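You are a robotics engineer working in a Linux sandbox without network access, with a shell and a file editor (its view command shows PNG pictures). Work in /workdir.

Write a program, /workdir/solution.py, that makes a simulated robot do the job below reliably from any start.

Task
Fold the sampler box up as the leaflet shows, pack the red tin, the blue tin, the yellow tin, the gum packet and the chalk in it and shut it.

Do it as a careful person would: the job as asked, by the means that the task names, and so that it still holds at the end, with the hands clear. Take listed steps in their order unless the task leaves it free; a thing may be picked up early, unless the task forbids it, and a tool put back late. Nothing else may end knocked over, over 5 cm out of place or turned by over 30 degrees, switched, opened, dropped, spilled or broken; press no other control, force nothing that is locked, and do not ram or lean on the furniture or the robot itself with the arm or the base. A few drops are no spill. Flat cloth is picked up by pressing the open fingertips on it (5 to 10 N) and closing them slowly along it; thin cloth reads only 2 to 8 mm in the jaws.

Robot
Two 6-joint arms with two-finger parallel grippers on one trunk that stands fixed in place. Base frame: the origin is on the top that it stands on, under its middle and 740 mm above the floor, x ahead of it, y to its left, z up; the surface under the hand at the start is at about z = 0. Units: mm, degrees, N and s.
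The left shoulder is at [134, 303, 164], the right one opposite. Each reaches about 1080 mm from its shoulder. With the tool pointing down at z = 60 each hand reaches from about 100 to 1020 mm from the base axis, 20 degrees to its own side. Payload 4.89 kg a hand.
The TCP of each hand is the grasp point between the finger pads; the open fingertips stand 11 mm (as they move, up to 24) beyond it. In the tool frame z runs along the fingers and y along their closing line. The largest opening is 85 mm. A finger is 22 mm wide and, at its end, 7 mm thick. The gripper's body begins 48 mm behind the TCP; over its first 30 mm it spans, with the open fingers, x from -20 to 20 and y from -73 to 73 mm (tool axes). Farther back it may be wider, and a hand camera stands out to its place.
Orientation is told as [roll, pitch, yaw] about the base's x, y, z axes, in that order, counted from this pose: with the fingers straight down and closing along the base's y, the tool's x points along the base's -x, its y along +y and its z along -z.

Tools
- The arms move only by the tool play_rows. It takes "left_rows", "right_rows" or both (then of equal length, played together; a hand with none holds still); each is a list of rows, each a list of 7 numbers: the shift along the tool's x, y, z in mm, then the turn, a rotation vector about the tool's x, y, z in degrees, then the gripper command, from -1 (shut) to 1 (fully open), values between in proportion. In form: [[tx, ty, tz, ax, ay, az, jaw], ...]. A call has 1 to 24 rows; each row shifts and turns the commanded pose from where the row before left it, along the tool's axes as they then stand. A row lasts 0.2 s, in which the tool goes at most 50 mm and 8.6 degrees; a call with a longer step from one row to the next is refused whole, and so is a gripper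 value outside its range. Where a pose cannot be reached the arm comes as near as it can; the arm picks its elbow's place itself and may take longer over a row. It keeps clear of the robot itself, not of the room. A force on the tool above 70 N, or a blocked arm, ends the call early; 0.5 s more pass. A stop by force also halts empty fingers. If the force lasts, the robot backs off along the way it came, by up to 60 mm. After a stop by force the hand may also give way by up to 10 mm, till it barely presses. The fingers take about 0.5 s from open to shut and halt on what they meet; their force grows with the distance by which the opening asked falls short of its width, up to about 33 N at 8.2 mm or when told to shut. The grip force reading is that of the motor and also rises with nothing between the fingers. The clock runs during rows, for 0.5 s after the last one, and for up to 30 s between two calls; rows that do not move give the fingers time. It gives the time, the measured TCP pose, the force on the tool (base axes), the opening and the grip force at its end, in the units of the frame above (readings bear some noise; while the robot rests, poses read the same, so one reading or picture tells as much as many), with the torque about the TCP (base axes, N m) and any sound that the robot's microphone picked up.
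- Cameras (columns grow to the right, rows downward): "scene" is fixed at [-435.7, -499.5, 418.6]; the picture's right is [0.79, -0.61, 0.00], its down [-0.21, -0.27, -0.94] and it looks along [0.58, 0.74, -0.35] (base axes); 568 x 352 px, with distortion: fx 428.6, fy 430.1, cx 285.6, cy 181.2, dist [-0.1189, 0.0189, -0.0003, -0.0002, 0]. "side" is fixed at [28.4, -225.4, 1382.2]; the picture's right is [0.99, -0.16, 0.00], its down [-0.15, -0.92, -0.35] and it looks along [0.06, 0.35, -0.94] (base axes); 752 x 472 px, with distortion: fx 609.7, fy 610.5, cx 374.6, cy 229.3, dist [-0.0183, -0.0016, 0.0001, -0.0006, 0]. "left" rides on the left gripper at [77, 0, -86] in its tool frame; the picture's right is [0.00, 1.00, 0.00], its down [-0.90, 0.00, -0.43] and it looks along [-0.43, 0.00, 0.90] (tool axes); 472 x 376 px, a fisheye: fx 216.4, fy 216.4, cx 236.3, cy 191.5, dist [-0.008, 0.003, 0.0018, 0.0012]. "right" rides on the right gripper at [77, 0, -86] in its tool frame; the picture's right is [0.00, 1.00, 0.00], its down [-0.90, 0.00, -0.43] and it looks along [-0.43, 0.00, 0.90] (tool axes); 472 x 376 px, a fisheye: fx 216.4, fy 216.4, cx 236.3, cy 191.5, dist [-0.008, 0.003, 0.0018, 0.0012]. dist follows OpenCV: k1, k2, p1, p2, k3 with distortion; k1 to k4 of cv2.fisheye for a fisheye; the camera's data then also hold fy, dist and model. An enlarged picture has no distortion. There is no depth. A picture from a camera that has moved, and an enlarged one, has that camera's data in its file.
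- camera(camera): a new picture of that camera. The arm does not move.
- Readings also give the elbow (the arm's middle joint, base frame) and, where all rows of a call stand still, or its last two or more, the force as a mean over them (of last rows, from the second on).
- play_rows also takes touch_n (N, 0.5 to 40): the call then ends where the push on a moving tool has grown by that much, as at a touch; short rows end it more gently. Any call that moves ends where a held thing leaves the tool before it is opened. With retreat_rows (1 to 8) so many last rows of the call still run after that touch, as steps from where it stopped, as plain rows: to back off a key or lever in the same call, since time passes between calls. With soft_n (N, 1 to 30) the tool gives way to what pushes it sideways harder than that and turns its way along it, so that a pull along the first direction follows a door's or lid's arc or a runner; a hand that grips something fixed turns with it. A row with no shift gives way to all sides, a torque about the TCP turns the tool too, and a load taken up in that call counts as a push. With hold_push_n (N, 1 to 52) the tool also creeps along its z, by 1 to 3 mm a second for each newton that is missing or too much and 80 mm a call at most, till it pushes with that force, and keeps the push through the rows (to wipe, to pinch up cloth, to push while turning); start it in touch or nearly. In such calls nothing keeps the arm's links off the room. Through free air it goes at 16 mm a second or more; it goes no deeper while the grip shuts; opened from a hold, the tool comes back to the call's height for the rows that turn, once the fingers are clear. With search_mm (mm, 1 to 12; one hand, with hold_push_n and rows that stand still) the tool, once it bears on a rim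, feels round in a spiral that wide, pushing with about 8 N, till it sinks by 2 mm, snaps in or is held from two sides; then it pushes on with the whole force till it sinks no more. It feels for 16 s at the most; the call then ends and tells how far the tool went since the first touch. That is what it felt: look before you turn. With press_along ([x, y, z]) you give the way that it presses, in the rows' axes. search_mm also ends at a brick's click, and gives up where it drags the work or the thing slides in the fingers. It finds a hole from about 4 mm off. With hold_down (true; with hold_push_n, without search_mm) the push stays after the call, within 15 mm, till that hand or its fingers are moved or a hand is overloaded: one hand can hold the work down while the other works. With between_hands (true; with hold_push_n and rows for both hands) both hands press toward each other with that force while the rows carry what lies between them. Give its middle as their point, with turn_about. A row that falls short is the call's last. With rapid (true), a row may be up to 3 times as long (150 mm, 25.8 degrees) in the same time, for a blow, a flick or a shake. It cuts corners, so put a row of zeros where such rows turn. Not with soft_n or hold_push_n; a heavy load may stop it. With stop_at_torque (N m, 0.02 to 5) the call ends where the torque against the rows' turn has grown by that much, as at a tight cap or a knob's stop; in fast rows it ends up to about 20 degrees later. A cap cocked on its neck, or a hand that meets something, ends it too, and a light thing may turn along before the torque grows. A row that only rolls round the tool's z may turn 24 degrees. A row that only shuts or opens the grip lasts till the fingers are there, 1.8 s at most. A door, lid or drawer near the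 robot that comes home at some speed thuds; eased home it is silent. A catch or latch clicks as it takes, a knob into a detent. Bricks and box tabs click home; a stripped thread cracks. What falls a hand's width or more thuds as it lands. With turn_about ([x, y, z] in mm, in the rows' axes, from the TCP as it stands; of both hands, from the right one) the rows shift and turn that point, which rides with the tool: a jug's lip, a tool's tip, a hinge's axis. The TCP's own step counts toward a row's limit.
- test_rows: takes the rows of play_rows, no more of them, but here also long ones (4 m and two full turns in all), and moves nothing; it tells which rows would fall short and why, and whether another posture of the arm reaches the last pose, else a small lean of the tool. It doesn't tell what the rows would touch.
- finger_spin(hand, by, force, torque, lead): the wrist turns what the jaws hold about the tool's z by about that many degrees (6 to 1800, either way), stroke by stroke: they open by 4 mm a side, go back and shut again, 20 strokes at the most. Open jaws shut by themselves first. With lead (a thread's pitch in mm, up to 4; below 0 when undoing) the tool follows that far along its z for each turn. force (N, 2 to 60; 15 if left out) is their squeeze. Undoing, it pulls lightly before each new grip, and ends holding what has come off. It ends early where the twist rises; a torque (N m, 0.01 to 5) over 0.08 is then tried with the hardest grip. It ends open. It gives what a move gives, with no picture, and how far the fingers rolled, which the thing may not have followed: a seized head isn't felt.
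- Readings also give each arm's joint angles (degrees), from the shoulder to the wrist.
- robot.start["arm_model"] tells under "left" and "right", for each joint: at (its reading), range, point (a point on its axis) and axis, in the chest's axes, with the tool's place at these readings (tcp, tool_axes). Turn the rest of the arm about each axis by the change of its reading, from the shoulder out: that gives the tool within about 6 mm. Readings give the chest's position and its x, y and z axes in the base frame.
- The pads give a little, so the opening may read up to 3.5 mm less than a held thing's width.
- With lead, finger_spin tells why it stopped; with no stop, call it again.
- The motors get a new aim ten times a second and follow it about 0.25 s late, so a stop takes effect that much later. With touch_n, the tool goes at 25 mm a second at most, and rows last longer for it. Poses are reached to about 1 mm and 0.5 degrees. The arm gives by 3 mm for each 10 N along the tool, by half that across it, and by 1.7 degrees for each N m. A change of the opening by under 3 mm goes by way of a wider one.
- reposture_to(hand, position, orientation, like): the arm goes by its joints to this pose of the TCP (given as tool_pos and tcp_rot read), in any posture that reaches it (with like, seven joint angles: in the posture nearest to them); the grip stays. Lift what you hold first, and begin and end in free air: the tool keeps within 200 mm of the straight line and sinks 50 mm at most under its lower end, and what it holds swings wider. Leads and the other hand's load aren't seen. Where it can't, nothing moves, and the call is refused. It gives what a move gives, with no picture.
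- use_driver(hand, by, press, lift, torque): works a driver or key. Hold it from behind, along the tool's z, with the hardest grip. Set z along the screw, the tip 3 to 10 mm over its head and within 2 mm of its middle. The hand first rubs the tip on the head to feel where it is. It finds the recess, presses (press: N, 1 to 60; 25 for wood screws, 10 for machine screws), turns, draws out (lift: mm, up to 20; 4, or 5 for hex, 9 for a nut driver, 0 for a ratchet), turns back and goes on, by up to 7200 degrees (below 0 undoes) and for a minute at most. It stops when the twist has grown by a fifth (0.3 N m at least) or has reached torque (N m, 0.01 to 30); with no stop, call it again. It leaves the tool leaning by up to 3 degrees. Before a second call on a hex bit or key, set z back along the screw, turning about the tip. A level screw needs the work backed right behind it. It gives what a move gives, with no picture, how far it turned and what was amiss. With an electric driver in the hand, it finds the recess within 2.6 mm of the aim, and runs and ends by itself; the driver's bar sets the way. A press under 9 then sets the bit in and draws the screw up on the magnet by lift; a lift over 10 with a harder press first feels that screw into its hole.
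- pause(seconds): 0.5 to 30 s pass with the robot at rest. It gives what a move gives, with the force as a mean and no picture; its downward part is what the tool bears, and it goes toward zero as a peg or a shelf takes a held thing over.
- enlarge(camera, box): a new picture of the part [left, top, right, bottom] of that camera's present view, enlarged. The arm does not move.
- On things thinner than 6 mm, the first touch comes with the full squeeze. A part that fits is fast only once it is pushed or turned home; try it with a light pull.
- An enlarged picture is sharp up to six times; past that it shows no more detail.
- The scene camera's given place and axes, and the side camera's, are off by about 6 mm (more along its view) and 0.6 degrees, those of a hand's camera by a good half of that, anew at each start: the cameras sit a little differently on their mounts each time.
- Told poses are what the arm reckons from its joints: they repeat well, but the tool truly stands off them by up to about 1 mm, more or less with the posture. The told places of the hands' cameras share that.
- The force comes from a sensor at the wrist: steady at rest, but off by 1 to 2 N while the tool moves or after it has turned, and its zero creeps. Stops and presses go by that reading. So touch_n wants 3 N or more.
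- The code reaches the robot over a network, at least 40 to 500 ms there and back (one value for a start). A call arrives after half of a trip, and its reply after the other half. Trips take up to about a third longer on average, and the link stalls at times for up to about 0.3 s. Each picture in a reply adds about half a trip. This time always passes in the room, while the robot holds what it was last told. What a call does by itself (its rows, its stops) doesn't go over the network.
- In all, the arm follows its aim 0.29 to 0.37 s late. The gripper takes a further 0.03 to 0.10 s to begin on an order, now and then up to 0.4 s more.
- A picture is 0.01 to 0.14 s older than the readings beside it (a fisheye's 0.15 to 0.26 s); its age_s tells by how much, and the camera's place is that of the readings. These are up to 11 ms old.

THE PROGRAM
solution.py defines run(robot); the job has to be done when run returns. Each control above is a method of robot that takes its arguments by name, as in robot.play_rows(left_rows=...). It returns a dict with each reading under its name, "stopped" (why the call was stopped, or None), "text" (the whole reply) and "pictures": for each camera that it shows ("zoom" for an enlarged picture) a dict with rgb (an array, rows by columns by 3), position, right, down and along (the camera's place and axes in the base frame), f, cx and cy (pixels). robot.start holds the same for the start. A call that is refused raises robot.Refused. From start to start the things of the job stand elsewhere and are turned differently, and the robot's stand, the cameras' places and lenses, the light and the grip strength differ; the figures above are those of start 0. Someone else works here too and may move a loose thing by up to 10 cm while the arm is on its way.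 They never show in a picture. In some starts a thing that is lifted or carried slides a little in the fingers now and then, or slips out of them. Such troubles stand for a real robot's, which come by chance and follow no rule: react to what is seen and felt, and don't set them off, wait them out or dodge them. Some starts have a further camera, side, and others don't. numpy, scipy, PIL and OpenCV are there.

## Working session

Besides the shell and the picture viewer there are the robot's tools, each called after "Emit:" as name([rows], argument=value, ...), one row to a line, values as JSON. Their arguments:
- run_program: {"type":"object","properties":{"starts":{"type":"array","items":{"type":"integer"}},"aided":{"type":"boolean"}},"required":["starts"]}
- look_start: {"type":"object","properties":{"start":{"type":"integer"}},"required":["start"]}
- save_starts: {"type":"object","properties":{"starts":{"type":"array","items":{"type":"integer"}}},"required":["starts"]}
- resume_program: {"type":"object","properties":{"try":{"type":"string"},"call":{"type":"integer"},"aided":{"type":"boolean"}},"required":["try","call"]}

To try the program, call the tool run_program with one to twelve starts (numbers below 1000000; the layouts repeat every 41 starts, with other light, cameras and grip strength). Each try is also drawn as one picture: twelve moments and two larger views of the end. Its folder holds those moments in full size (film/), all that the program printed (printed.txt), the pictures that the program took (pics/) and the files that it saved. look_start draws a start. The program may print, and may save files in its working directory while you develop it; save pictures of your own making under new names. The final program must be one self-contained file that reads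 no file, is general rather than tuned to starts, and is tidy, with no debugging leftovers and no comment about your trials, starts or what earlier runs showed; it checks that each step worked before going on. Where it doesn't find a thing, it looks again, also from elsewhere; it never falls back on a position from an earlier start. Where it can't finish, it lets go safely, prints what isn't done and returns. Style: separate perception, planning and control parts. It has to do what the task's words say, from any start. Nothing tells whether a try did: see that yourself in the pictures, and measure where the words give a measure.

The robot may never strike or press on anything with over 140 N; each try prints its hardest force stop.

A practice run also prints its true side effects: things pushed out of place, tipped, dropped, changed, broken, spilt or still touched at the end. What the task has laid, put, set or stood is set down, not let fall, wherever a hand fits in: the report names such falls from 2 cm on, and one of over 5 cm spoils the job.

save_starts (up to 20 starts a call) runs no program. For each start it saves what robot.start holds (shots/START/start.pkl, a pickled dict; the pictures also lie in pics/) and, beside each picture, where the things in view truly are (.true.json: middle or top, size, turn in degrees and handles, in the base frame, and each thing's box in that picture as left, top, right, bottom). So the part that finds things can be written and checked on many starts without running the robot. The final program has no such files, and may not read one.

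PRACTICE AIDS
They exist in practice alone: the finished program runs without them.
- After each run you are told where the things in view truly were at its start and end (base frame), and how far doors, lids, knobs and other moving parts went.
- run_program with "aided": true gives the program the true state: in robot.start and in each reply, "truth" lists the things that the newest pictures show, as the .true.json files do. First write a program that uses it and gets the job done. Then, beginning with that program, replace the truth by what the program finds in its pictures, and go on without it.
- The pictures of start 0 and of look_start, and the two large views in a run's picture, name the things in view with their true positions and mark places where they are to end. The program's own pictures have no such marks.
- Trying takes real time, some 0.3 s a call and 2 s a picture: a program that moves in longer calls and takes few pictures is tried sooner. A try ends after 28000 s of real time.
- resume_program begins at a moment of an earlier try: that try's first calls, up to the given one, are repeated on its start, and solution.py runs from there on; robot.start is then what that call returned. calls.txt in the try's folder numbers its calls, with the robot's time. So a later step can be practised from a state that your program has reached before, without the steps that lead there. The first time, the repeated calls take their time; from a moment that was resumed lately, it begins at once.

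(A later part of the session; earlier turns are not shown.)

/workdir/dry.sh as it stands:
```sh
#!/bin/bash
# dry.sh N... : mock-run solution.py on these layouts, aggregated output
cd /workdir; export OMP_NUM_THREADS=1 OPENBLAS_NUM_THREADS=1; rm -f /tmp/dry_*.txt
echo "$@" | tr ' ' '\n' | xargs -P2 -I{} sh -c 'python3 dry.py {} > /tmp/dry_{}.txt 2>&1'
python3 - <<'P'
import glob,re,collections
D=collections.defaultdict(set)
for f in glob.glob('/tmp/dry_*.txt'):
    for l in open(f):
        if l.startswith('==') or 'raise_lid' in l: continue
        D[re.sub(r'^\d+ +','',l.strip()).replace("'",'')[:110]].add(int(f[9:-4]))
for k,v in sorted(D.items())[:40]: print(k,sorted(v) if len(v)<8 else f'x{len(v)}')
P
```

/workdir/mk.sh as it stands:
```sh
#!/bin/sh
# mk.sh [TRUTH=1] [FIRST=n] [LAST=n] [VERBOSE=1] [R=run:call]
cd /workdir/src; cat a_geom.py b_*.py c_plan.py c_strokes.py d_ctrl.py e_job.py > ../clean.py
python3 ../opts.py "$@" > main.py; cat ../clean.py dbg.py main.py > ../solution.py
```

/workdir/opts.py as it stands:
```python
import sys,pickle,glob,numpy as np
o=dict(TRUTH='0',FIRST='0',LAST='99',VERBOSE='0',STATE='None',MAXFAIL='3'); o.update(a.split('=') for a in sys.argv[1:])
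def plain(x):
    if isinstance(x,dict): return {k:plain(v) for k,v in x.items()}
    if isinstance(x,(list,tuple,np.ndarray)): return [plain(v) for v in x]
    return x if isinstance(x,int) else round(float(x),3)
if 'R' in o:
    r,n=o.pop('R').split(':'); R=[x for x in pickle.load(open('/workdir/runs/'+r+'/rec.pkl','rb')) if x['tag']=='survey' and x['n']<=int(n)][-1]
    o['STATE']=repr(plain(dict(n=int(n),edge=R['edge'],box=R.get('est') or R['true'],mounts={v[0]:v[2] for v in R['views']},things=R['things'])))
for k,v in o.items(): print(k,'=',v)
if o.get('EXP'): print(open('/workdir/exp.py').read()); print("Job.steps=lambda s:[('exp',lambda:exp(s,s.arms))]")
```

```bash
cd /workdir && cat src/a_geom.py src/b_1model.py src/b_3things.py
```

```text
"""Fold the sampler box, pack the five things in it and shut it.

Parts: geometry, perception, planning, control, and the job that joins them.
Lengths are in mm, angles in degrees, forces in N.
"""
import heapq
import itertools
from collections import namedtuple

import cv2
import numpy as np
from scipy import ndimage, optimize
from scipy.spatial.transform import Rotation

# ----------------------------------------------------------------------------
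# Geometry
# ----------------------------------------------------------------------------

X, Y, Z = np.eye(3)
HANDS = ("left", "right")
OTHER = {"left": "right", "right": "left"}
FINGERS_DOWN = np.diag([-1.0, 1.0, -1.0])
WIDEST = 85.0
HALF_FINGER = 11.0

# A TCP place, the tool's axes as columns, and the opening of the jaws.
Pose = namedtuple("Pose", "p R gap")


class Trouble(Exception):
    """A step cannot be done, or did not work."""


def sin(a):
    return np.sin(np.radians(a))


def cos(a):
    return np.cos(np.radians(a))


def dot(a, b):
    return (a * b).sum(-1)


def wrap(a, period=360):
    return (a + period / 2) % period - period / 2


def bearing(a):
    return np.array([cos(a), sin(a), 0.0])


def turn(axis, angle):
    return cv2.Rodrigues(np.asarray(axis, float) * np.radians(angle))[0]


def tool_axes(yaw, lean=0, toward=0):
    """Fingers down and turned by yaw, then the wrist leant toward a bearing."""
    return turn(bearing(toward + 90), lean) @ turn(Z, yaw) @ FINGERS_DOWN


def tip_reach(gap):
    """How far the fingertips stand beyond the TCP at this opening."""
    return np.sqrt(57.5 ** 2 - (gap / 2 - 5.7) ** 2) - 33.9


def tip_at(point, axes, gap=0, x=0, y=0):
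    """The pose that puts the point (x, y) of the fingertips' plane on `point`."""
    return Pose(np.asarray(point, float) - axes @ [x, y, tip_reach(gap)], axes, gap)


def shifted(pose, by):
    return pose._replace(p=pose.p + by)


def between(start, end, share):
    swing = Rotation.from_matrix(start.R.T @ end.R).as_rotvec(degrees=True)
    return Pose(start.p + share * (end.p - start.p), start.R @ turn(swing, share), start.gap)


def least_gap(first, first_radius, second, second_radius):
    """The least distance between two sets of capsules."""
    a, b = first[..., :, None, 0, :], second[..., None, :, 0, :]
    u, v, w = first[..., :, None, 1, :] - a, second[..., None, :, 1, :] - b, a - b
    uu, uv, vv, uw, vw = dot(u, u), dot(u, v), dot(v, v), dot(u, w), dot(v, w)
    s = np.clip((uv * vw - vv * uw) / (uu * vv - uv * uv + 1e-6), 0, 1)
    t = np.clip((uv * s + vw) / vv, 0, 1)
    s = np.clip((uv * t - uw) / uu, 0, 1)
    apart = np.linalg.norm(w + s[..., None] * u - t[..., None] * v, axis=-1)
    return (apart - first_radius[:, None] - second_radius).min((-1, -2))


class Place(namedtuple("Place", "x y yaw")):
    """A frame on the table."""

    def along(self, direction):
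        return np.asarray(direction, float) @ turn(Z, self.yaw).T

    def point(self, local):
        return self.along(local) + [self.x, self.y, 0]

    def local(self, point):
        return (np.asarray(point, float) - [self.x, self.y, 0]) @ turn(Z, self.yaw)

    def offset(self, other):
        """About how far the base's rim lies from where it does in another place."""
        return np.hypot(self.x - other.x, self.y - other.y) + 1.4 * abs(wrap(self.yaw - other.yaw))

    def pose(self, local):
        return Pose(self.point(local.p), turn(Z, self.yaw) @ local.R, local.gap)


# ----------------------------------------------------------------------------
# The box: its cut, in a frame with u across the base and v toward the front
# ----------------------------------------------------------------------------

CARD = 3.0
# A panel hangs on its parent by a crease through `hinge` and lies toward the bearing `out` of it.
Panel = namedtuple("Panel", "parent hinge out outline")
# Where the base lies, and the angle of each crease that is not flat.
Box = namedtuple("Box", "place angles")


def mirrored(half):
    return half + [(-u, v) for u, v in half[::-1]]


def cut():
    panels = {
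        "base": Panel(None, None, None, mirrored([(81.3, -81.8), (81.3, 81.8)])),
        "front": Panel("base", (0, 81.8), 90, mirrored([(82.7, 81.8), (82.7, 130.7)])),
        "top": Panel("front", (0, 130.7), 90, mirrored([(82.7, 130.7), (82.7, 136.6)])),
        "inner": Panel("top", (0, 136.6), 90, mirrored([(78, 136.6), (75.5, 182)])),
        "back": Panel("base", (0, -81.8), 270, mirrored([(81.3, -130.6), (81.3, -81.8)])),
        "lid": Panel("back", (0, -130.6), 270, mirrored([(77.4, -283.1), (77.4, -130.6)])),
        "flap": Panel("lid", (0, -283.1), 270, mirrored([(60, -321), (72, -283.1)])),
    }
    for s in (1, -1):
        def on_side(outline):
            return [(s * u, v) for u, v in outline[::s]]
        panels["side", s] = Panel("base", (s * 81.3, 0), 90 - 90 * s,
                                  on_side([(81.3, -78.3), (129, -78.3), (129, 78.3), (81.3, 78.3)]))
        panels["ear", s, 1] = Panel(("side", s), (0, 78.3), 90,
                                    on_side([(84.8, 78.3), (127.3, 78.3), (127.3, 118), (117.5, 137.8), (84.8, 137.8)]))
        panels["ear", s, -1] = Panel(("side", s), (0, -78.3), 270,
                                     on_side([(84.8, -133), (117.5, -133), (127.3, -113), (127.3, -78.3), (84.8, -78.3)]))
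        panels["tab", s] = Panel("inner", (0, 182), 90, on_side([(27, 182), (62, 182), (62, 185), (27, 185)]))
        panels["wing", s] = Panel("lid", (s * 77.4, 0), 90 - 90 * s,
                                  on_side([(77.4, -273), (115, -258), (115, -178), (102, -153), (86, -138), (77.4, -135.5)]))
    return panels


PANELS = cut()


def frames(angles):
    """For each panel the turn and shift that take it from the flat blank to the box with these crease angles."""
    found = {"base": (np.eye(3), np.zeros(3))}
    for name, panel in PANELS.items():
        if panel.parent:
            axes, shift = found[panel.parent]
            fold, hinge = turn(bearing(panel.out - 90), angles.get(name, 0)), np.array([*panel.hinge, CARD / 2])
            found[name] = (axes @ fold, axes @ (hinge - fold @ hinge) + shift)
    return found


def corners(angles):
    """The corners of each panel's middle plane."""
    return {name: np.c_[PANELS[name].outline, np.full(len(PANELS[name].outline), CARD / 2)] @ axes.T + shift
            for name, (axes, shift) in frames(angles).items()}


def standing(angles, height):
    """The panels that reach above a height."""
    return [name for name, ring in corners(angles).items() if ring[:, 2].max() > height]


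def skeleton(angles, names):
    """Edges and diagonals of some panels, as segments to keep clear of."""
    return np.array([[ring[i], ring[i - skip]] for name, ring in corners(angles).items() if name in names
                     for skip in (1, 2) for i in range(len(ring) if skip == 1 else 2)])


# ----------------------------------------------------------------------------
# Perception: the table's edge and the things to pack
# ----------------------------------------------------------------------------

THING_HEIGHT, BOARD_HEIGHT = 18, 9


def white(view, darkest=-0.1):
    return (np.abs(view.redness) < 0.05) & (np.abs(view.yellowness) < 0.07) & (view.light > darkest)


def red(view):
    return (view.redness > 0.4) & (view.yellowness < 0.17)


def blue(view):
    return (view.yellowness < -0.06) & (view.yellowness + view.redness < -0.14)


def yellow(view):
    return view.yellowness - 0.8 * np.abs(view.redness) > 0.3


def pale(view):
    """What is white, even in a shadow, and is not the label on a tin."""
    tins = morphed(morphed(red(view) | yellow(view) | (view.yellowness < -0.25), cv2.MORPH_OPEN, 3), cv2.MORPH_DILATE, 3)
    return white(view, -0.45) & ~morphed(tins, cv2.MORPH_CLOSE, 11)


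def green(view):
    """What is green but is not the mat, which has one colour over wide stretches."""
    like_mat = cv2.blur(np.hypot(view.redness - MAT_REDNESS, view.yellowness - MAT_YELLOWNESS), (3, 3)) < 0.055
    mat = morphed(morphed(like_mat, cv2.MORPH_OPEN, 11), cv2.MORPH_DILATE, 5)
    return (view.redness < -0.045) & (view.yellowness > -0.04) & ~mat


def lettering(view):
    """How strongly each pixel shows white print on green."""
    ink = cv2.morphologyEx(view.light, cv2.MORPH_TOPHAT, np.ones((11, 11)))
    return np.float32(np.minimum(ink, 0.4) * morphed(view.mat, cv2.MORPH_CLOSE, 13))


# A thing's length and width, and its colour as a test on a view.
Kind = namedtuple("Kind", "length width colour")
THINGS = {
    "red tin": Kind(39, 39, red),
    "blue tin": Kind(39, 39, blue),
    "yellow tin": Kind(39, 39, yellow),
    "gum packet": Kind(52, 32, pale),
    "chalk": Kind(52, 32, green),
}
# The middle of a thing's underside and the bearing of its length. Askew: it is tipped up or partly hidden.
Sighting = namedtuple("Sighting", "foot yaw askew", defaults=[False])


def table_edge(views):
    """The x at which the mat ends behind the robot."""
    x, y = np.meshgrid(np.arange(-260, 0, 2.0), np.arange(-100, 560, 10.0))
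    points = np.stack([x, y, 0 * x], -1)
    green = sum(view.at(view.mat, points) * view.shows(points) for view in views).sum(0)
    return x[0, np.argmax(ndimage.minimum_filter1d(green, 5, origin=-2) > 0.3 * green.max())]


def in_box(point, place):
    return np.abs(place.local(point)[:2]).max() < 80


def footprint(view, mask, middle, level, lowest):
    """The middle, length, width and bearing of a thing that stands on `level` and fills the mask from `lowest` up."""
    span = np.arange(-60, 61.0)
    grid = np.stack(np.meshgrid(span + middle[0], span + middle[1], level), -1)[:, :, 0]
    covered = (view.at(mask, grid + lowest * Z) > 0.5) & (view.at(mask, grid + THING_HEIGHT * Z) > 0.5)
    if covered.sum() < 20:
        return middle, 0, 0, 0
    centre, (length, width), yaw = cv2.minAreaRect(np.float32(grid[covered][:, :2]))
    return np.array([*centre, level]), max(length, width), min(length, width), yaw + 90 * (width > length)


def patches(view, colour):
    """Convex patches of a colour, with the white print on them filled in. Plain dull green is the mat."""
    coloured = morphed(morphed(colour(view), cv2.MORPH_CLOSE, 3), cv2.MORPH_OPEN, 3)
    labels, count = ndimage.label(morphed(coloured | morphed(white(view), cv2.MORPH_OPEN, 3), cv2.MORPH_CLOSE, 7))
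    telling = (lettering(view) > 0.1) | (view.light > 0.35) if colour is green else coloured
    for label in 1 + np.flatnonzero(np.bincount(labels[coloured], minlength=count + 1)[1:] > 60):
        patch = np.zeros(coloured.shape, np.float32)
        cv2.fillConvexPoly(patch, cv2.convexHull(np.int32(np.argwhere(coloured & (labels == label))[:, ::-1])), 1)
        core = morphed(patch, cv2.MORPH_ERODE, 5)
        if core.any() and coloured[patch > 0].mean() > (0.75 if colour is pale else 0.4) and telling[core].mean() > 0.15:
            yield patch


def best_patch(view, kind, place):
    """The patch of a thing's colour that best has its size, or None."""
    best, least_misfit = None, 22
    for patch in patches(view, kind.colour):
        middle = view.on_level(np.argwhere(patch).mean(0)[::-1], THING_HEIGHT)
        sight = view.camera()[0] - middle
        around = morphed(patch, cv2.MORPH_DILATE, 11) & ~morphed(patch, cv2.MORPH_DILATE, 5)
        if not view.shows(middle) or np.hypot(*sight[:2]) > 1.2 * sight[2] or (view.mat + view.card)[around].mean() < 0.6:
            continue
        level = CARD if in_box(middle, place) else BOARD_HEIGHT * (view.mat[around].mean() < 0.3)
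        for lowest in range(0, THING_HEIGHT + 1, 3):
            foot, length, width, yaw = footprint(view, patch, middle, level, lowest)
            misfit = np.hypot(length - kind.length, width - kind.width)
            if misfit < least_misfit and foot[1] > -120:
                best, least_misfit = Sighting(foot, yaw, misfit > 11), misfit
    return best


def chalk_by_print(view, place):
    """The chalk has the mat's colour, so there it is found by its two lines of print."""
    span = np.arange(-200, 200.0)
    grid = np.stack(np.meshgrid(span, span, 0), -1)[:, :, 0]
    tops = grid + view.camera()[0] * [1, 1, 0] + THING_HEIGHT * Z
    ink = cv2.GaussianBlur(view.at(lettering(view), tops), (0, 0), 2)
    best, best_match = None, 0.85
    for yaw in range(0, 360, 4):
        along, across, _ = np.moveaxis(Place(0, 0, yaw).local(grid[175:226, 175:226]), -1, 0)
        lines = (np.abs(np.abs(across) - 7) < 4) & (np.abs(along) < np.where(across > 0, 20, 13.5))
        _, match, _, (column, row) = cv2.minMaxLoc(
            cv2.matchTemplate(ink, cv2.GaussianBlur(np.float32(lines), (0, 0), 2), cv2.TM_CCOEFF_NORMED)
            * (cv2.blur(ink, (21, 21))[25:-25, 25:-25] > 0.06))
        if match > best_match:
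            middle = tops[row + 25, column + 25]
            best, best_match = Sighting(np.r_[middle[:2], CARD * in_box(middle, place)], yaw), match
    return best


def find_thing(view, kind, place):
    """Where the view shows a thing, or None. `place` is the box's."""
    sighting = best_patch(view, kind, place)
    if kind.colour is green and (sighting is None or sighting.askew):
        return chalk_by_print(view, place) or sighting
    return sighting


def lies_there(view, kind, sighting):
    """Whether the view shows a thing's colours all round the rim of where its top should be."""
    rim = [bearing(angle) * [kind.length / 2 - 4, kind.width / 2 - 5, 0] for angle in range(0, 360, 10)]
    points = sighting.foot + THING_HEIGHT * Z + Place(0, 0, sighting.yaw).along(rim)
    colour = view.mat > 0 if kind.colour is green else kind.colour(view)
    return view.at(np.float32(morphed(colour | white(view), cv2.MORPH_CLOSE, 15)), points).mean() > 0.7
```

```bash
cd /workdir && cat src/c_strokes.py | sed -n 150,269p; ./mk.sh MAXFAIL=8; time ./dry.sh 4 8 16 26 37 11
```

```text
def slots_for(things):
    """A place in the box for each thing. Those that lie farthest off go where a leaning hand has most room."""
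    for_tins, for_packets = iter(TIN_SLOTS), iter(PACKET_SLOTS)
    return {name: next(for_tins if name.endswith("tin") else for_packets)
            for name in sorted(things, key=lambda name: -things[name].foot[1])}


def roomy_grips(kind, sighting, others, box):
    """The grips on a thing in which the open fingers keep clear of the box's walls and the other things."""
    if kind.length == kind.width:
        turns = [(yaw, kind.width) for yaw in sorted(range(0, 180, 15), key=lambda yaw: abs(yaw - 90))]
    else:
        turns = [(wrap(sighting.yaw - 90, 180) + 90, kind.width), (wrap(sighting.yaw, 180) + 90, kind.length)]
    walls = box.place.point(skeleton(box.angles, standing(box.angles, 15)))
    things = np.array([[other.foot + end * bearing(other.yaw) for end in (-3, 3)] for other in others])

    def room(grip):
        across = np.array([[bearing(grip.yaw + 90), bearing(grip.yaw - 90)]])
        tips, shanks = sighting.foot + (grip.opening / 2 + 2) * across, sighting.foot + (grip.opening / 2 + 16) * across
        shanks[..., 2] = 50
        return min(least_gap(tips, np.full(1, HALF_FINGER), things, np.full(len(things), 19)),
                   least_gap(shanks, np.full(1, HALF_FINGER), walls, np.zeros(len(walls))), 3)

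    grips = [max((Grip(yaw, width, width + spare) for spare in (20, 14, 9)), key=room) for yaw, width in turns]
    most = max(map(room, grips))
    return sorted((grip for grip in grips if room(grip) > most - 1), key=lambda grip: grip.width - grip.opening)


def carrying_strokes(grips, foot, route, yaw, to_wall=np.inf):
    """Ways to take a thing, lift it, carry it over the points of a route and set it down on the last one.

    A hand that leans reaches farther; the thing stays level, for the lean is about the jaws' closing line.
    """
    strokes = []
    for grip, lean, flip in itertools.product(grips, (0, 10, 20, 30, 38, 45), (0, 180)):
        if (42 * sin(lean) + 20) / cos(lean) > to_wall or lean > 54 - abs(grip.yaw - 90) / 2:
            continue
        hold = tip_at([9 * sin(lean), 0, 4 + HALF_FINGER * sin(lean)], tool_axes(flip, lean, 180), grip.width)
        take, turned = shifted(Place(0, 0, grip.yaw).pose(hold), foot)._replace(gap=grip.opening), Place(0, 0, yaw).pose(hold)
        above = shifted(take, (HOVER - foot[2]) * Z)
        overs = [shifted(turned, [*point[:2], HOVER]) for point in route]
        strokes.append([take, above, between(above, overs[0], 0.5), *overs, shifted(turned, route[-1])])
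    return strokes


def packing_stroke(kind, grips, foot, slot, place, home):
    """The best way to take a thing to its slot.

    One that is too far off for that goes by way of the first packet's slot, one that can only be taken by its ends
    by way of its `home` on the board.
    """
    plain = [grip for grip in grips if grip.width == kind.width]
    if not plain:
        return best_alone(carrying_strokes(grips, foot, [home.foot], grips[0].yaw + wrap(home.yaw + 90 - grips[0].yaw, 180)))

    def into(u, v):
        route = place.point([*([] if in_box(foot, place) else GATE), (u, v, CARD)])
        return best_alone(carrying_strokes(plain, foot, route, place.yaw + 180, 76 - u))

    try:
        return into(*slot)
    except Trouble:
        return into(*PACKET_SLOTS[0])


def on_lid(back, lid, along, inward, u=0):
    """A point `along` the lid from its crease and `inward` of it, for these angles of back wall and lid."""
    return np.array([u, -81.8 - 48.8 * cos(back) - along * cos(back + lid) + inward * sin(back + lid),
                     1.5 + 48.8 * sin(back) + along * sin(back + lid) + inward * cos(back + lid)])


def raising_strokes():
    """A slanting finger gets under the lid where it juts over the table's edge, and raises it with the back wall."""
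    strokes = []
    for last, toward in itertools.product((35, 45, 55), (270, 285, 300)):
        course = [(BACK.point(176, a), np.interp(a, [0, 90], [60, last])) for a in range(-12, 91, 6)]
        course += [(on_lid(90, a, 127, -1.5), last) for a in range(6, 37, 6)]
        poses = [tip_at(point, tool_axes(toward, lean, toward), x=HALF_FINGER) for point, lean in course]
        strokes.append([shifted(poses[0], 130 * Z - 50 * Y), shifted(poses[0], -50 * Y)] + poses)
    return strokes


def raising_holds():
    """Pressing on the floor so far forward that the flap does not meet the hand."""
    touch = tip_at([0, 36, CARD], tool_axes(270, 28, 90), x=HALF_FINGER)
    return [[shifted(touch, HOVER * Z), touch]]


def tucking_angles(back, lid):
    """Angles of back wall and lid until the wings are well inside.

    The lid's crease is bent from the outset, for then the push goes down and the box does not slide.
    """
    knots = np.array([(back, lid), (back + 4, 36), (70, 37), (90, 38), (90, 54), (90, 69)])
    return np.vstack([knots[0]] + [np.linspace(a, b, 4)[1:] for a, b in zip(knots, knots[1:])])


def tucking_strokes(side, back, lid, wing):
    """The long edge of a fingertip bears on a wing's edge, presses it in past square and takes the lid down by it."""
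    def beside(fold, off):
        return on_lid(back, lid, 108, 37.6 * sin(fold) - 12, side * (78.9 + 37.6 * cos(fold) + off))

    course = [beside(wing, 10)] + [beside(fold, 0) for fold in np.linspace(wing, 90, 4)]
    course += [on_lid(*angles, 108, 25, side * 73) for angles in tucking_angles(back, lid)]
    strokes = []
    for lean, pitch, spin in itertools.product((50, 58, 44), (-10, 5, -25), (90, 270)):
        axes = turn(-X, pitch) @ turn(Y, side * lean) @ tool_axes(spin)
        outline = FINGER_CORNERS @ axes.T
        lead = outline[(side * outline[:, 0] + 0.1 * outline[:, 1]).argmin()]
        strokes.append([tip_at(point - lead, axes) for point in course])
    return strokes


def shutting_strokes(lid):
    """A fingertip on top of the lid takes it down from this angle."""
    course = [on_lid(90, angle, 118, -1.5, 10) for angle in np.linspace(lid - 8, 92.7, 14)]
    return [[tip_at(point, tool_axes(yaw, 15, 0), x=-cos(yaw) * HALF_FINGER) for point in [course[0] + 50 * Z] + course]
            for yaw in (0, 180)]


PRINT The box is folded, packed and shut. [4, 8, 11, 16, 26, 37]
TIGHT (11, left) [fold_sides_and_ears, fold_ear] [11, 16]
TIGHT (11, right) [survey, let_go] [8, 26]
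TIGHT (5, right) [pack, put_in] [8, 26]
TIGHT (5, right) [survey, let_go] [8, 26]
TIGHT (6, right) [pack, put_in] [8, 26]
TIGHT (6, right) [survey, let_go] [8, 26]
TIGHT (7, right) [survey, let_go] [8, 26]
room left 13 [37]
room left 14 [4, 8, 11, 16, 26, 37]
room right 13 [37]
room right 16 [4]
room right 5 [8, 26]
room right 6 [8, 26]
real	1m12.251s
user	2m18.637s
sys	0m3.750s
```

```bash
cd /workdir && cat src/dbg.py | head -140; cat src/main.py; cat L.sh
```

```text
# ---- debugging harness
import builtins, time, pickle, traceback
np.set_printoptions(suppress=True,precision=1,linewidth=200)
LOG=[]; REC=[]; G={'shown':{}}
def log(*a):
    if LOG: builtins.print(G['spy'].n,*a,file=open('log.txt','a'))
    else: builtins.print(G['spy'].n,*a)
def print(*a):
    log('PRINT',*a); G['prints']=G.get('prints',0)+1
    if LOG and G['prints']>MAXFAIL: raise SystemError('enough')
KEY={'front wall':'front','wall top':'top','inner wall':'inner','back wall':'back','lid':'lid','lid flap':'flap'}
for w_,s_ in(('left',1),('right',-1)): KEY.update({w_+' side':('side',s_),w_+' lid wing':('wing',s_),w_+' front ear':('ear',s_,1),w_+' back ear':('ear',s_,-1)})
def short(k): return k if isinstance(k,str) else k[0][0]+''.join('+-'[i<0] for i in k[1:])
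class Spy:
    def __init__(s,r): s.r=r; s.start=r.start; s.Refused=r.Refused; s.A={}; s.n=0; s.T={}; s.items=[]; s.place=None; s.note(r.start); s.box()
    def note(s,r):
        for t in r.get('truth') or []:
            n=t['name']
            if n=='sampler box': s.T['base']=t
            elif n[12:] in KEY: s.T[KEY[n[12:]]]=t; s.A[KEY[n[12:]]]=t['now']
            elif n in('tin','chalk','gum packet'): s.items.append(t)
    def box(s):
        if 'base' in s.T: t=s.T['base']; s.place=Place(*t['centre'][:2],wrap(t['yaw']-180)); s.tilt=t['tilt']
        if s.place is None: return None
        F=frames(s.A); K=[k for k in s.T if k!='base' and (isinstance(k,str) or k[0]=='side')]
        L=[F[PANELS[k].parent][0]@[*PANELS[k].hinge,1.5]+F[PANELS[k].parent][1] for k in K]; W=[s.T[k]['pivot'] for k in K]
        if 'base' in s.T: L.append([0,0,1.5]); W.append(s.T['base']['centre'])
        if len(L)>1: s.place=Place(*optimize.least_squares(lambda x:np.r_[(Place(*x).point(L)-W)[:,:2].ravel(),(x[2]-s.place.yaw)*('base' in s.T)],s.place).x)
        return Box(s.place,{k:v for k,v in s.A.items() if abs(v)>2})
    def __getattr__(s,k):
        def f(**kw):
            r=getattr(s.r,k)(**kw); s.n+=1; s.last=r
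            if k=='camera': s.note(r); r['pictures'][kw['camera']]['n']=s.n
            elif k=='play_rows':
                s.T={}; s.items=[]
                if (r.get('stopped') and kw.get('touch_n')!=5 and 'left the tool' not in r['stopped']) or r.get('heard'): log('  !!',str(r.get('stopped'))[:70],r.get('heard'),*[np.array(r[h+'_ft_force']) for h in HANDS if h+'_rows' in kw])
            return r
        return f
def record(tag,views,**kw):
    REC.append(dict(tag=tag,n=G['spy'].n,views=[(v.hand,v.picture.get('n'),v.mount,v.blockers) for v in views],**{k:(tuple(v[0]),v[1]) if isinstance(v,Box) else v for k,v in kw.items()}))
def diff(est,true):
    if est is None: return 'NONE'
    if true is None: return diff(est,est).split('|')[0]
    new={k:v for k,v in true.angles.items() if abs(v-G.setdefault('shown',{}).get(k,0))>2.5}; G['shown'].update(new)
    bad={k:est.angles.get(k,0)-true.angles.get(k,0) for k in PANELS if k in G['spy'].T}
    return f"{np.array(true.place)} "+' '.join(f'{short(k)}={v:.0f}' for k,v in new.items())+f" | err {np.array(est.place)-true.place} "+' '.join(f'{short(k)}:{v:.0f}' for k,v in bad.items() if abs(v)>3)
_relocate=relocate
def relocate(box,views,edge,ranges):
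    true=G['spy'].box(); t=time.process_time(); j=G['job']
    record('survey',views,prior=box,edge=edge,ranges=ranges,true=true,things={k:tuple(v) for k,v in j.things.items()})
    if TRUTH: log('S',diff(box,true)); return Box(true.place,{**{k:0 for k in box.angles},**true.angles})
    try: est=_relocate(box,views,edge,ranges)
    except Trouble: log('S LOST',diff(box,true)); raise
    REC[-1]['est']=(tuple(est.place),est.angles); log('S',diff(est,true),f'{time.process_time()-t:.0f}s'); return est
def hook(cls,name):
    def deco(f):
        old=getattr(cls,name); setattr(cls,name,lambda *a,**k:f(old,*a,**k))
    return deco
@hook(Eyes,'look')
def _(old,s,*a): G['views']=old(s,*a); return G['views']
@hook(Job,'__init__')
def _(old,s,robot):
    old(s,robot); G['job']=s
    if STATE:
        s.edge=STATE['edge']; s.box=Box(Place(*STATE['box'][0]),STATE['box'][1]); s.believe(); s.eyes.mounts={h:np.array(m) for h,m in STATE['mounts'].items()}
        s.things={k:Sighting(np.array(v[0]),v[1]) for k,v in STATE['things'].items()}; s.slots=slots_for(s.things); s.homes=dict(s.things); robot.n=STATE["n"]; robot.A=dict(s.box.angles); robot.place=s.box.place
        if s.box.angles.get('inner',0)>80: s.arms.sounds='click'
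@hook(Job,'steps')
def _(old,s):
    def w(n,f): return n,lambda:(log('STEP',n,'t=%.0f'%s.arms.reading['clock']),f())
    return [w(*x) for x in old(s)[FIRST:LAST]]
@hook(Job,'glance')
def _(old,s):
    try: old(s)
    except Trouble:
        log('  GLANCE says moved',G['spy'].box() and round(G['spy'].place.offset(s.box.place)))
        if not TRUTH: raise
    finally: true=G['spy'].box(); record('glance',G['views'],prior=s.box,true=true)
    if TRUTH and true.place.offset(s.box.place)>8: raise Trouble('truth: moved')
@hook(Job,'find_blank')
def _(old,s):
    V=[]; look=s.eyes.look; s.eyes.look=lambda *a:(lambda v:(V.extend(v),v)[1])(look(*a))
    try: old(s)
    finally: del s.eyes.look; true=G['spy'].box(); record('blank',V,true=true)
    log('BLANK',diff(s.box,true),'edge',s.edge,*s.eyes.mounts.values())
    if TRUTH: s.box=true
_find=find_thing
def find_thing(view,kind,place):
    r=_find(view,kind,place); name=[k for k in THINGS if THINGS[k] is kind][0]; C=[t for t in G['spy'].items if t['name'] in name]
    ring=np.array([15*bearing(a)+9*Z for a in range(0,360,20)]); true=None
    for t in C:
        if 'tin' not in name or view.at(np.float32(kind.colour(view)),ring+t['centre']).mean()>.25: true=Sighting(np.array([*t['centre'][:2],t['foot_top_z'][0]],float),t['yaw'])
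    record('thing',[view],name=name,place=tuple(place),item=true and tuple(true),found=r and tuple(r),prior=G['job'].box)
    if r and true:
        e=np.r_[r.foot-true.foot,wrap(r.yaw-true.yaw,180)*('tin' not in name)]
        if np.abs(e).max()>5 and not TRUTH: log('  thing',name,r.foot,'askew'*bool(r.askew),'err',e)
    return true if TRUTH else r
_lies=lies_there
def lies_there(view,kind,s):
    r=_lies(view,kind,s); record('lies',[view],name=[k for k in THINGS if THINGS[k] is kind][0],s=tuple(s),r=r); return r
@hook(Arms,'press')
def _(old,s,hand,d,n,reach):
    p=s.aim[hand].p; r=old(s,hand,d,n,reach)
    if VERBOSE or (not r and n>2): log('   press',hand[0],n,'went %.1f'%np.linalg.norm(s.aim[hand].p-p),'F',s.force(hand),r)
    return r
@hook(Arms,'together')
def _(old,s,courses,*a,**k):
    try: old(s,courses,*a,**k)
    except Trouble as t:
        if 'not reached' in str(t):
            log('  SHORT',*courses,G['spy'].last['text'][:260].replace('\n',' '))
            for h in HANDS: log('     q',h,s.reading[h+'_joint angles'],joints(h,s.measured(h)))
        raise
_route=box_route
def box_route(box,goal,things):
    R=_route(box,goal,things); P=panel_points(box.angles); m=[box_room(p.point([[0,0,0]]),p.along(P),things)[0] for p in R]; i=np.argmin(m)
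    if m[i]<3 or VERBOSE: log('   route room %.0f at'%m[i],np.array(R[i]),'x',min(p.x for p in R),max(p.x for p in R))
    return R
_roomiest=roomiest
def roomiest(*a):
    r=_roomiest(*a)
    if r[0]<18: log('   room',a[1],round(r[0]))
    return r
def say(h,tag=''):
    arms=G['job'].arms; place=G['job'].box.place; m=arms.measured(h); B=turn(Z,place.yaw)
    log('  ',tag,h[0],'tip',place.local(m.p+m.R[:,2]*tip_reach(m.gap)),'err',(m.p-arms.aim[h].p)@B,'F',arms.force(h)@B,'gap',m.gap)
def tru(cams=HANDS):
    for c in cams: G['spy'].camera(camera=c)
    b=G['spy'].box(); log('  T',diff(b,b).split('|')[0])
_run=run
def run(robot):
    LOG.append(1); G['spy']=spy=Spy(robot); t=time.time()
    try: _run(spy)
    except SystemError: pass
    except Exception: log(traceback.format_exc()[-900:])
    log('END t=%.0f real %.0f'%(G['job'].arms.reading['clock'],time.time()-t)); pickle.dump(REC,open('rec.pkl','wb'))
TRUTH = 0
FIRST = 0
LAST = 99
VERBOSE = 0
STATE = None
MAXFAIL = 8
#!/bin/sh
# L.sh [n runs] [grep -v pattern]
for d in $(ls -d /workdir/runs/* | tail -${1:-1}); do echo "== $(basename $d)"; grep -v "${2:-^$}" $d/log.txt | cut -c1-170; done
```

Emit:
run_program(starts=[45,49,67,68,71,72,73,74,77,79,80], aided=true)

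```text
start 45: the program ran to its end; ended at 1460 s after 754 calls; force stops 0; side effects: none; picture: runs/055_start45/film.png
truly, at the start (base frame, mm): sampler box middle [83.0, 246.0, 2.0], turned 176.0 degrees; tin middle [265.0, 261.0, 18.0], turned -100.0 degrees; sampler box inside top [83.0, 245.0, 3.0], turned 176.0 degrees; tin middle [271.0, 191.0, 18.0], turned -85.0 degrees; tin middle [277.0, 122.0, 18.0], turned -70.0 degrees; gum packet middle [283.0, 45.0, 18.0], turned -85.0 degrees; chalk middle [289.0, -38.0, 18.0], turned -85.0 degrees; leaflet middle [537.0, 202.0, 133.0], turned -80.0 degrees; order board middle [277.0, 112.0, 7.0], turned -85.0 degrees; tube socket middle [359.0, -230.0, 21.0], turned -90.0 degrees; yoke middle [284.0, -222.0, 16.0], turned -90.0 degrees; sampler box left lid wing middle [165.0, 31.0, 2.0], turned to 0.0 degrees (shut 90.0, open 0.0); sampler box left back ear middle [182.0, 135.0, 2.0], turned to 0.0 degrees (shut 90.0, open 0.0); empty paint tube middle [189.0, -198.0, 45.0], turned -90.0 degrees; sampler box left side middle [189.0, 240.0, 2.0], turned to 0.0 degrees (shut 90.0, open 0.0); brass nozzle middle [189.0, -258.0, 29.0], turned -90.0 degrees
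truly, at the end (base frame, mm): sampler box middle [104.0, 208.0, 2.0], turned 172.0 degrees; tin middle [47.0, 182.0, 12.0], turned -19.0 degrees; sampler box inside top [104.0, 206.0, 3.0], turned 172.0 degrees; tin middle [98.0, 175.0, 12.0], turned -3.0 degrees; tin middle [147.0, 167.0, 12.0], turned 12.0 degrees; gum packet middle [72.0, 238.0, 12.0], turned -8.0 degrees; chalk middle [142.0, 229.0, 12.0], turned -9.0 degrees; sampler box lid middle [104.0, 203.0, 46.0], turned to 92.0 degrees (shut 90.0, open 0.0); sampler box left lid wing middle [181.0, 194.0, 28.0], turned to 87.7 degrees (shut 90.0, open 0.0); sampler box left side middle [185.0, 196.0, 26.0], turned to 89.4 degrees (shut 90.0, open 0.0); sampler box left back ear middle [147.0, 123.0, 26.0], turned to 90.0 degrees (shut 90.0, open 0.0); sampler box wall top middle [116.0, 286.0, 50.0], turned to 90.8 degrees (shut 90.0, open 0.0); sampler box back wall middle [93.0, 127.0, 26.0], turned to 90.5 degrees (shut 90.0, open 0.0); sampler box left front ear middle [168.0, 278.0, 26.0], turned to 89.6 degrees (shut 90.0, open 0.0); sampler box lid flap middle [114.0, 275.0, 24.0], turned to 98.5 degrees (shut 90.0, open 0.0); sampler box inner wall middle [115.0, 282.0, 26.0], turned to 88.4 degrees (shut 90.0, open 0.0)
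truly, parts that move: sampler box left lid wing turns from 90 (shut) to 0 (open) degrees: 0 at the start, 0 to 96.2 on the way, 87.7 at the end; sampler box left back ear turns from 90 (shut) to 0 (open) degrees: 0 at the start, -12.8 to 146.1 on the way, 90 at the end; sampler box left side turns from 90 (shut) to 0 (open) degrees: 0 at the start, 0 to 140.7 on the way, 89.4 at the end; sampler box right back ear turns from 90 (shut) to 0 (open) degrees: 0 at the start, -14.8 to 145 on the way, 86.9 at the end; sampler box right lid wing turns from 90 (shut) to 0 (open) degrees: 0 at the start, 0 to 97.3 on the way, 87.3 at the end; sampler box back wall turns from 90 (shut) to 0 (open) degrees: -0 at the start, -1 to 90.5 on the way, 90.5 at the end; sampler box lid turns from 90 (shut) to 0 (open) degrees: 0 at the start, -1.6 to 92 on the way, 92 at the end; sampler box right side turns from 90 (shut) to 0 (open) degrees: 0 at the start, -0.1 to 141.6 on the way, 89.5 at the end

start 49: the program ran to its end; ended at 1439 s after 735 calls; force stops 0; side effects: none; picture: runs/055_start49/film.png
truly, at the start (base frame, mm): sampler box middle [66.0, 191.0, 2.0], turned 169.0 degrees; tin middle [324.0, 572.0, 18.0], turned -112.0 degrees; sampler box inside top [65.0, 189.0, 3.0], turned 169.0 degrees; tin middle [315.0, 503.0, 18.0], turned -97.0 degrees; tin middle [306.0, 433.0, 18.0], turned -82.0 degrees; gum packet middle [296.0, 357.0, 18.0], turned -97.0 degrees; chalk middle [285.0, 275.0, 18.0], turned -97.0 degrees; leaflet middle [547.0, 239.0, 133.0], turned -99.0 degrees; painting t-shirt middle [88.0, 674.0, 38.0], its own corners (two of the hem, then the upper outer ends) [[80.0, 754.0, 6.0], [91.0, 682.0, 5.0], [-10.0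, 625.0, 5.0], [164.0, 729.0, 5.0]], the middle of its top edge [64.0, 586.0, 12.0], 20% lying open; basket middle [79.0, 678.0, 35.0], turned 180.0 degrees; tube socket middle [359.0, -230.0, 21.0], turned -90.0 degrees; sampler box left side middle [169.0, 171.0, 2.0], turned to 0.0 degrees (shut 90.0, open 0.0); sampler box left back ear middle [150.0, 68.0, 2.0], turned to 0.0 degrees (shut 90.0, open 0.0); yoke middle [284.0, -222.0, 16.0], turned -90.0 degrees; sampler box left front ear middle [189.0, 277.0, 2.0], turned to -0.0 degrees (shut 90.0, open 0.0)
truly, at the end (base frame, mm): sampler box middle [105.0, 209.0, 2.0], turned 172.0 degrees; sampler box inside top [105.0, 207.0, 3.0], turned 172.0 degrees; gum packet middle [74.0, 238.0, 12.0], turned -8.0 degrees; chalk middle [143.0, 228.0, 12.0], turned -8.0 degrees; sampler box lid middle [105.0, 205.0, 47.0], turned to 91.6 degrees (shut 90.0, open 0.0); sampler box left lid wing middle [182.0, 196.0, 28.0], turned to 87.7 degrees (shut 90.0, open 0.0); sampler box left side middle [186.0, 197.0, 26.0], turned to 89.4 degrees (shut 90.0, open 0.0); sampler box left back ear middle [148.0, 124.0, 26.0], turned to 90.0 degrees (shut 90.0, open 0.0); sampler box wall top middle [117.0, 287.0, 50.0], turned to 89.5 degrees (shut 90.0, open 0.0); sampler box back wall middle [93.0, 129.0, 26.0], turned to 90.5 degrees (shut 90.0, open 0.0); sampler box left front ear middle [168.0, 279.0, 26.0], turned to 89.6 degrees (shut 90.0, open 0.0); sampler box lid flap middle [115.0, 277.0, 25.0], turned to 98.4 degrees (shut 90.0, open 0.0); sampler box inner wall middle [116.0, 283.0, 26.0], turned to 89.6 degrees (shut 90.0, open 0.0); sampler box front wall middle [117.0, 290.0, 26.0], turned to 89.4 degrees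 (shut 90.0, open 0.0); sampler box right back ear middle [40.0, 140.0, 26.0], turned to 90.0 degrees (shut 90.0, open 0.0); sampler box right side middle [24.0, 221.0, 26.0], turned to 89.4 degrees (shut 90.0, open 0.0)
truly, parts that move: sampler box left side turns from 90 (shut) to 0 (open) degrees: 0 at the start, 0 to 140.5 on the way, 89.4 at the end; sampler box left back ear turns from 90 (shut) to 0 (open) degrees: 0 at the start, -12.4 to 142.8 on the way, 90 at the end; sampler box left front ear turns from 90 (shut) to 0 (open) degrees: -0 at the start, -12.4 to 145.6 on the way, 89.6 at the end; sampler box front wall turns from 90 (shut) to 0 (open) degrees: -0 at the start, -0 to 89.9 on the way, 89.4 at the end; sampler box wall top turns from 90 (shut) to 0 (open) degrees: -0 at the start, -0 to 97.6 on the way, 89.5 at the end; sampler box inner wall turns from 90 (shut) to 0 (open) degrees: 0 at the start, 0 to 109.2 on the way, 89.6 at the end; sampler box right side turns from 90 (shut) to 0 (open) degrees: 0 at the start, 0 to 142.1 on the way, 89.4 at the end; sampler box right front ear turns from 90 (shut) to 0 (open) degrees: -0 at the start, -16.6 to 145.9 on the way, 89.6 at the end

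start 67: the program ran to its end; ended at 1016 s after 534 calls; force stops 0; side effects: sm red was dropped, not set down; picture: runs/055_start67/film.png
truly, at the start (base frame, mm): sampler box middle [57.0, 201.0, 2.0], turned 153.0 degrees; tin middle [333.0, 570.0, 18.0], turned -107.0 degrees; sampler box inside top [56.0, 199.0, 3.0], turned 153.0 degrees; tin middle [330.0, 500.0, 18.0], turned -92.0 degrees; tin middle [327.0, 430.0, 18.0], turned -77.0 degrees; gum packet middle [324.0, 353.0, 18.0], turned -92.0 degrees; chalk middle [321.0, 270.0, 18.0], turned -92.0 degrees; leaflet middle [520.0, 229.0, 133.0], turned -98.0 degrees; painting t-shirt middle [88.0, 674.0, 38.0], its own corners (two of the hem, then the upper outer ends) [[80.0, 754.0, 6.0], [91.0, 682.0, 5.0], [-10.0, 625.0, 5.0], [164.0, 729.0, 5.0]], the middle of its top edge [64.0, 586.0, 12.0], 20% lying open; basket middle [79.0, 678.0, 35.0], turned 180.0 degrees; tube socket middle [359.0, -230.0, 21.0], turned -90.0 degrees; yoke middle [284.0, -222.0, 16.0], turned -90.0 degrees; empty paint tube middle [189.0, -198.0, 45.0], turned -90.0 degrees; sampler box left side middle [151.0, 153.0, 2.0], turned to -0.0 degrees (shut 90.0, open 0.0); sampler box left back ear middle [104.0, 59.0, 2.0], turned to 0.0 degrees (shut 90.0, open 0.0); sampler box left front ear middle [199.0, 249.0, 2.0], turned to -0.0 degrees (shut 90.0, open 0.0)
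truly, at the end (base frame, mm): sampler box middle [105.0, 208.0, 2.0], turned 88.0 degrees; tin middle [257.0, 145.0, 9.0], turned -79.0 degrees; sampler box inside top [103.0, 208.0, 3.0], turned 88.0 degrees; tin middle [330.0, 500.0, 18.0], turned -92.0 degrees; tin middle [327.0, 430.0, 18.0], turned -77.0 degrees; gum packet middle [324.0, 353.0, 18.0], turned -92.0 degrees; chalk middle [321.0, 270.0, 18.0], turned -92.0 degrees; sampler box lid flap middle [-63.0, 213.0, 178.0], turned to 98.6 degrees (shut 90.0, open 0.0); sampler box lid middle [-46.0, 213.0, 104.0], turned to 17.0 degrees (shut 90.0, open 0.0); sampler box right lid wing middle [-31.0, 300.0, 113.0], turned to 53.4 degrees (shut 90.0, open 0.0); sampler box left lid wing middle [-37.0, 124.0, 113.0], turned to 52.7 degrees (shut 90.0, open 0.0); sampler box wall top middle [183.0, 205.0, 49.0], turned to 91.8 degrees (shut 90.0, open 0.0); sampler box left front ear middle [182.0, 152.0, 26.0], turned to 89.6 degrees (shut 90.0, open 0.0); sampler box front wall middle [187.0, 205.0, 26.0], turned to 89.4 degrees (shut 90.0, open 0.0); sampler box inner wall middle [180.0, 205.0, 26.0], turned to 87.4 degrees (shut 90.0, open 0.0); sampler box right front ear middle [185.0, 257.0, 26.0], turned to 89.6 degrees (shut 90.0, open 0.0)
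truly, parts that move: sampler box left side turns from 90 (shut) to 0 (open) degrees: -0 at the start, -0 to 141.3 on the way, 89.4 at the end; sampler box left back ear turns from 90 (shut) to 0 (open) degrees: 0 at the start, -14.1 to 143.8 on the way, 86 at the end; sampler box left front ear turns from 90 (shut) to 0 (open) degrees: -0 at the start, -14.1 to 147.9 on the way, 89.6 at the end; sampler box wall top turns from 90 (shut) to 0 (open) degrees: -0 at the start, -0 to 95.9 on the way, 91.8 at the end; sampler box front wall turns from 90 (shut) to 0 (open) degrees: -0 at the start, -0 to 90 on the way, 89.4 at the end; sampler box inner wall turns from 90 (shut) to 0 (open) degrees: 0 at the start, 0 to 109 on the way, 87.4 at the end; sampler box right back ear turns from 90 (shut) to 0 (open) degrees: 0 at the start, -18.9 to 144.5 on the way, 86 at the end; sampler box right side turns from 90 (shut) to 0 (open) degrees: 0 at the start, 0 to 143 on the way, 89.4 at the end

start 68: the program ran to its end; ended at 1305 s after 765 calls; force stops 0; side effects: none; picture: runs/055_start68/film.png
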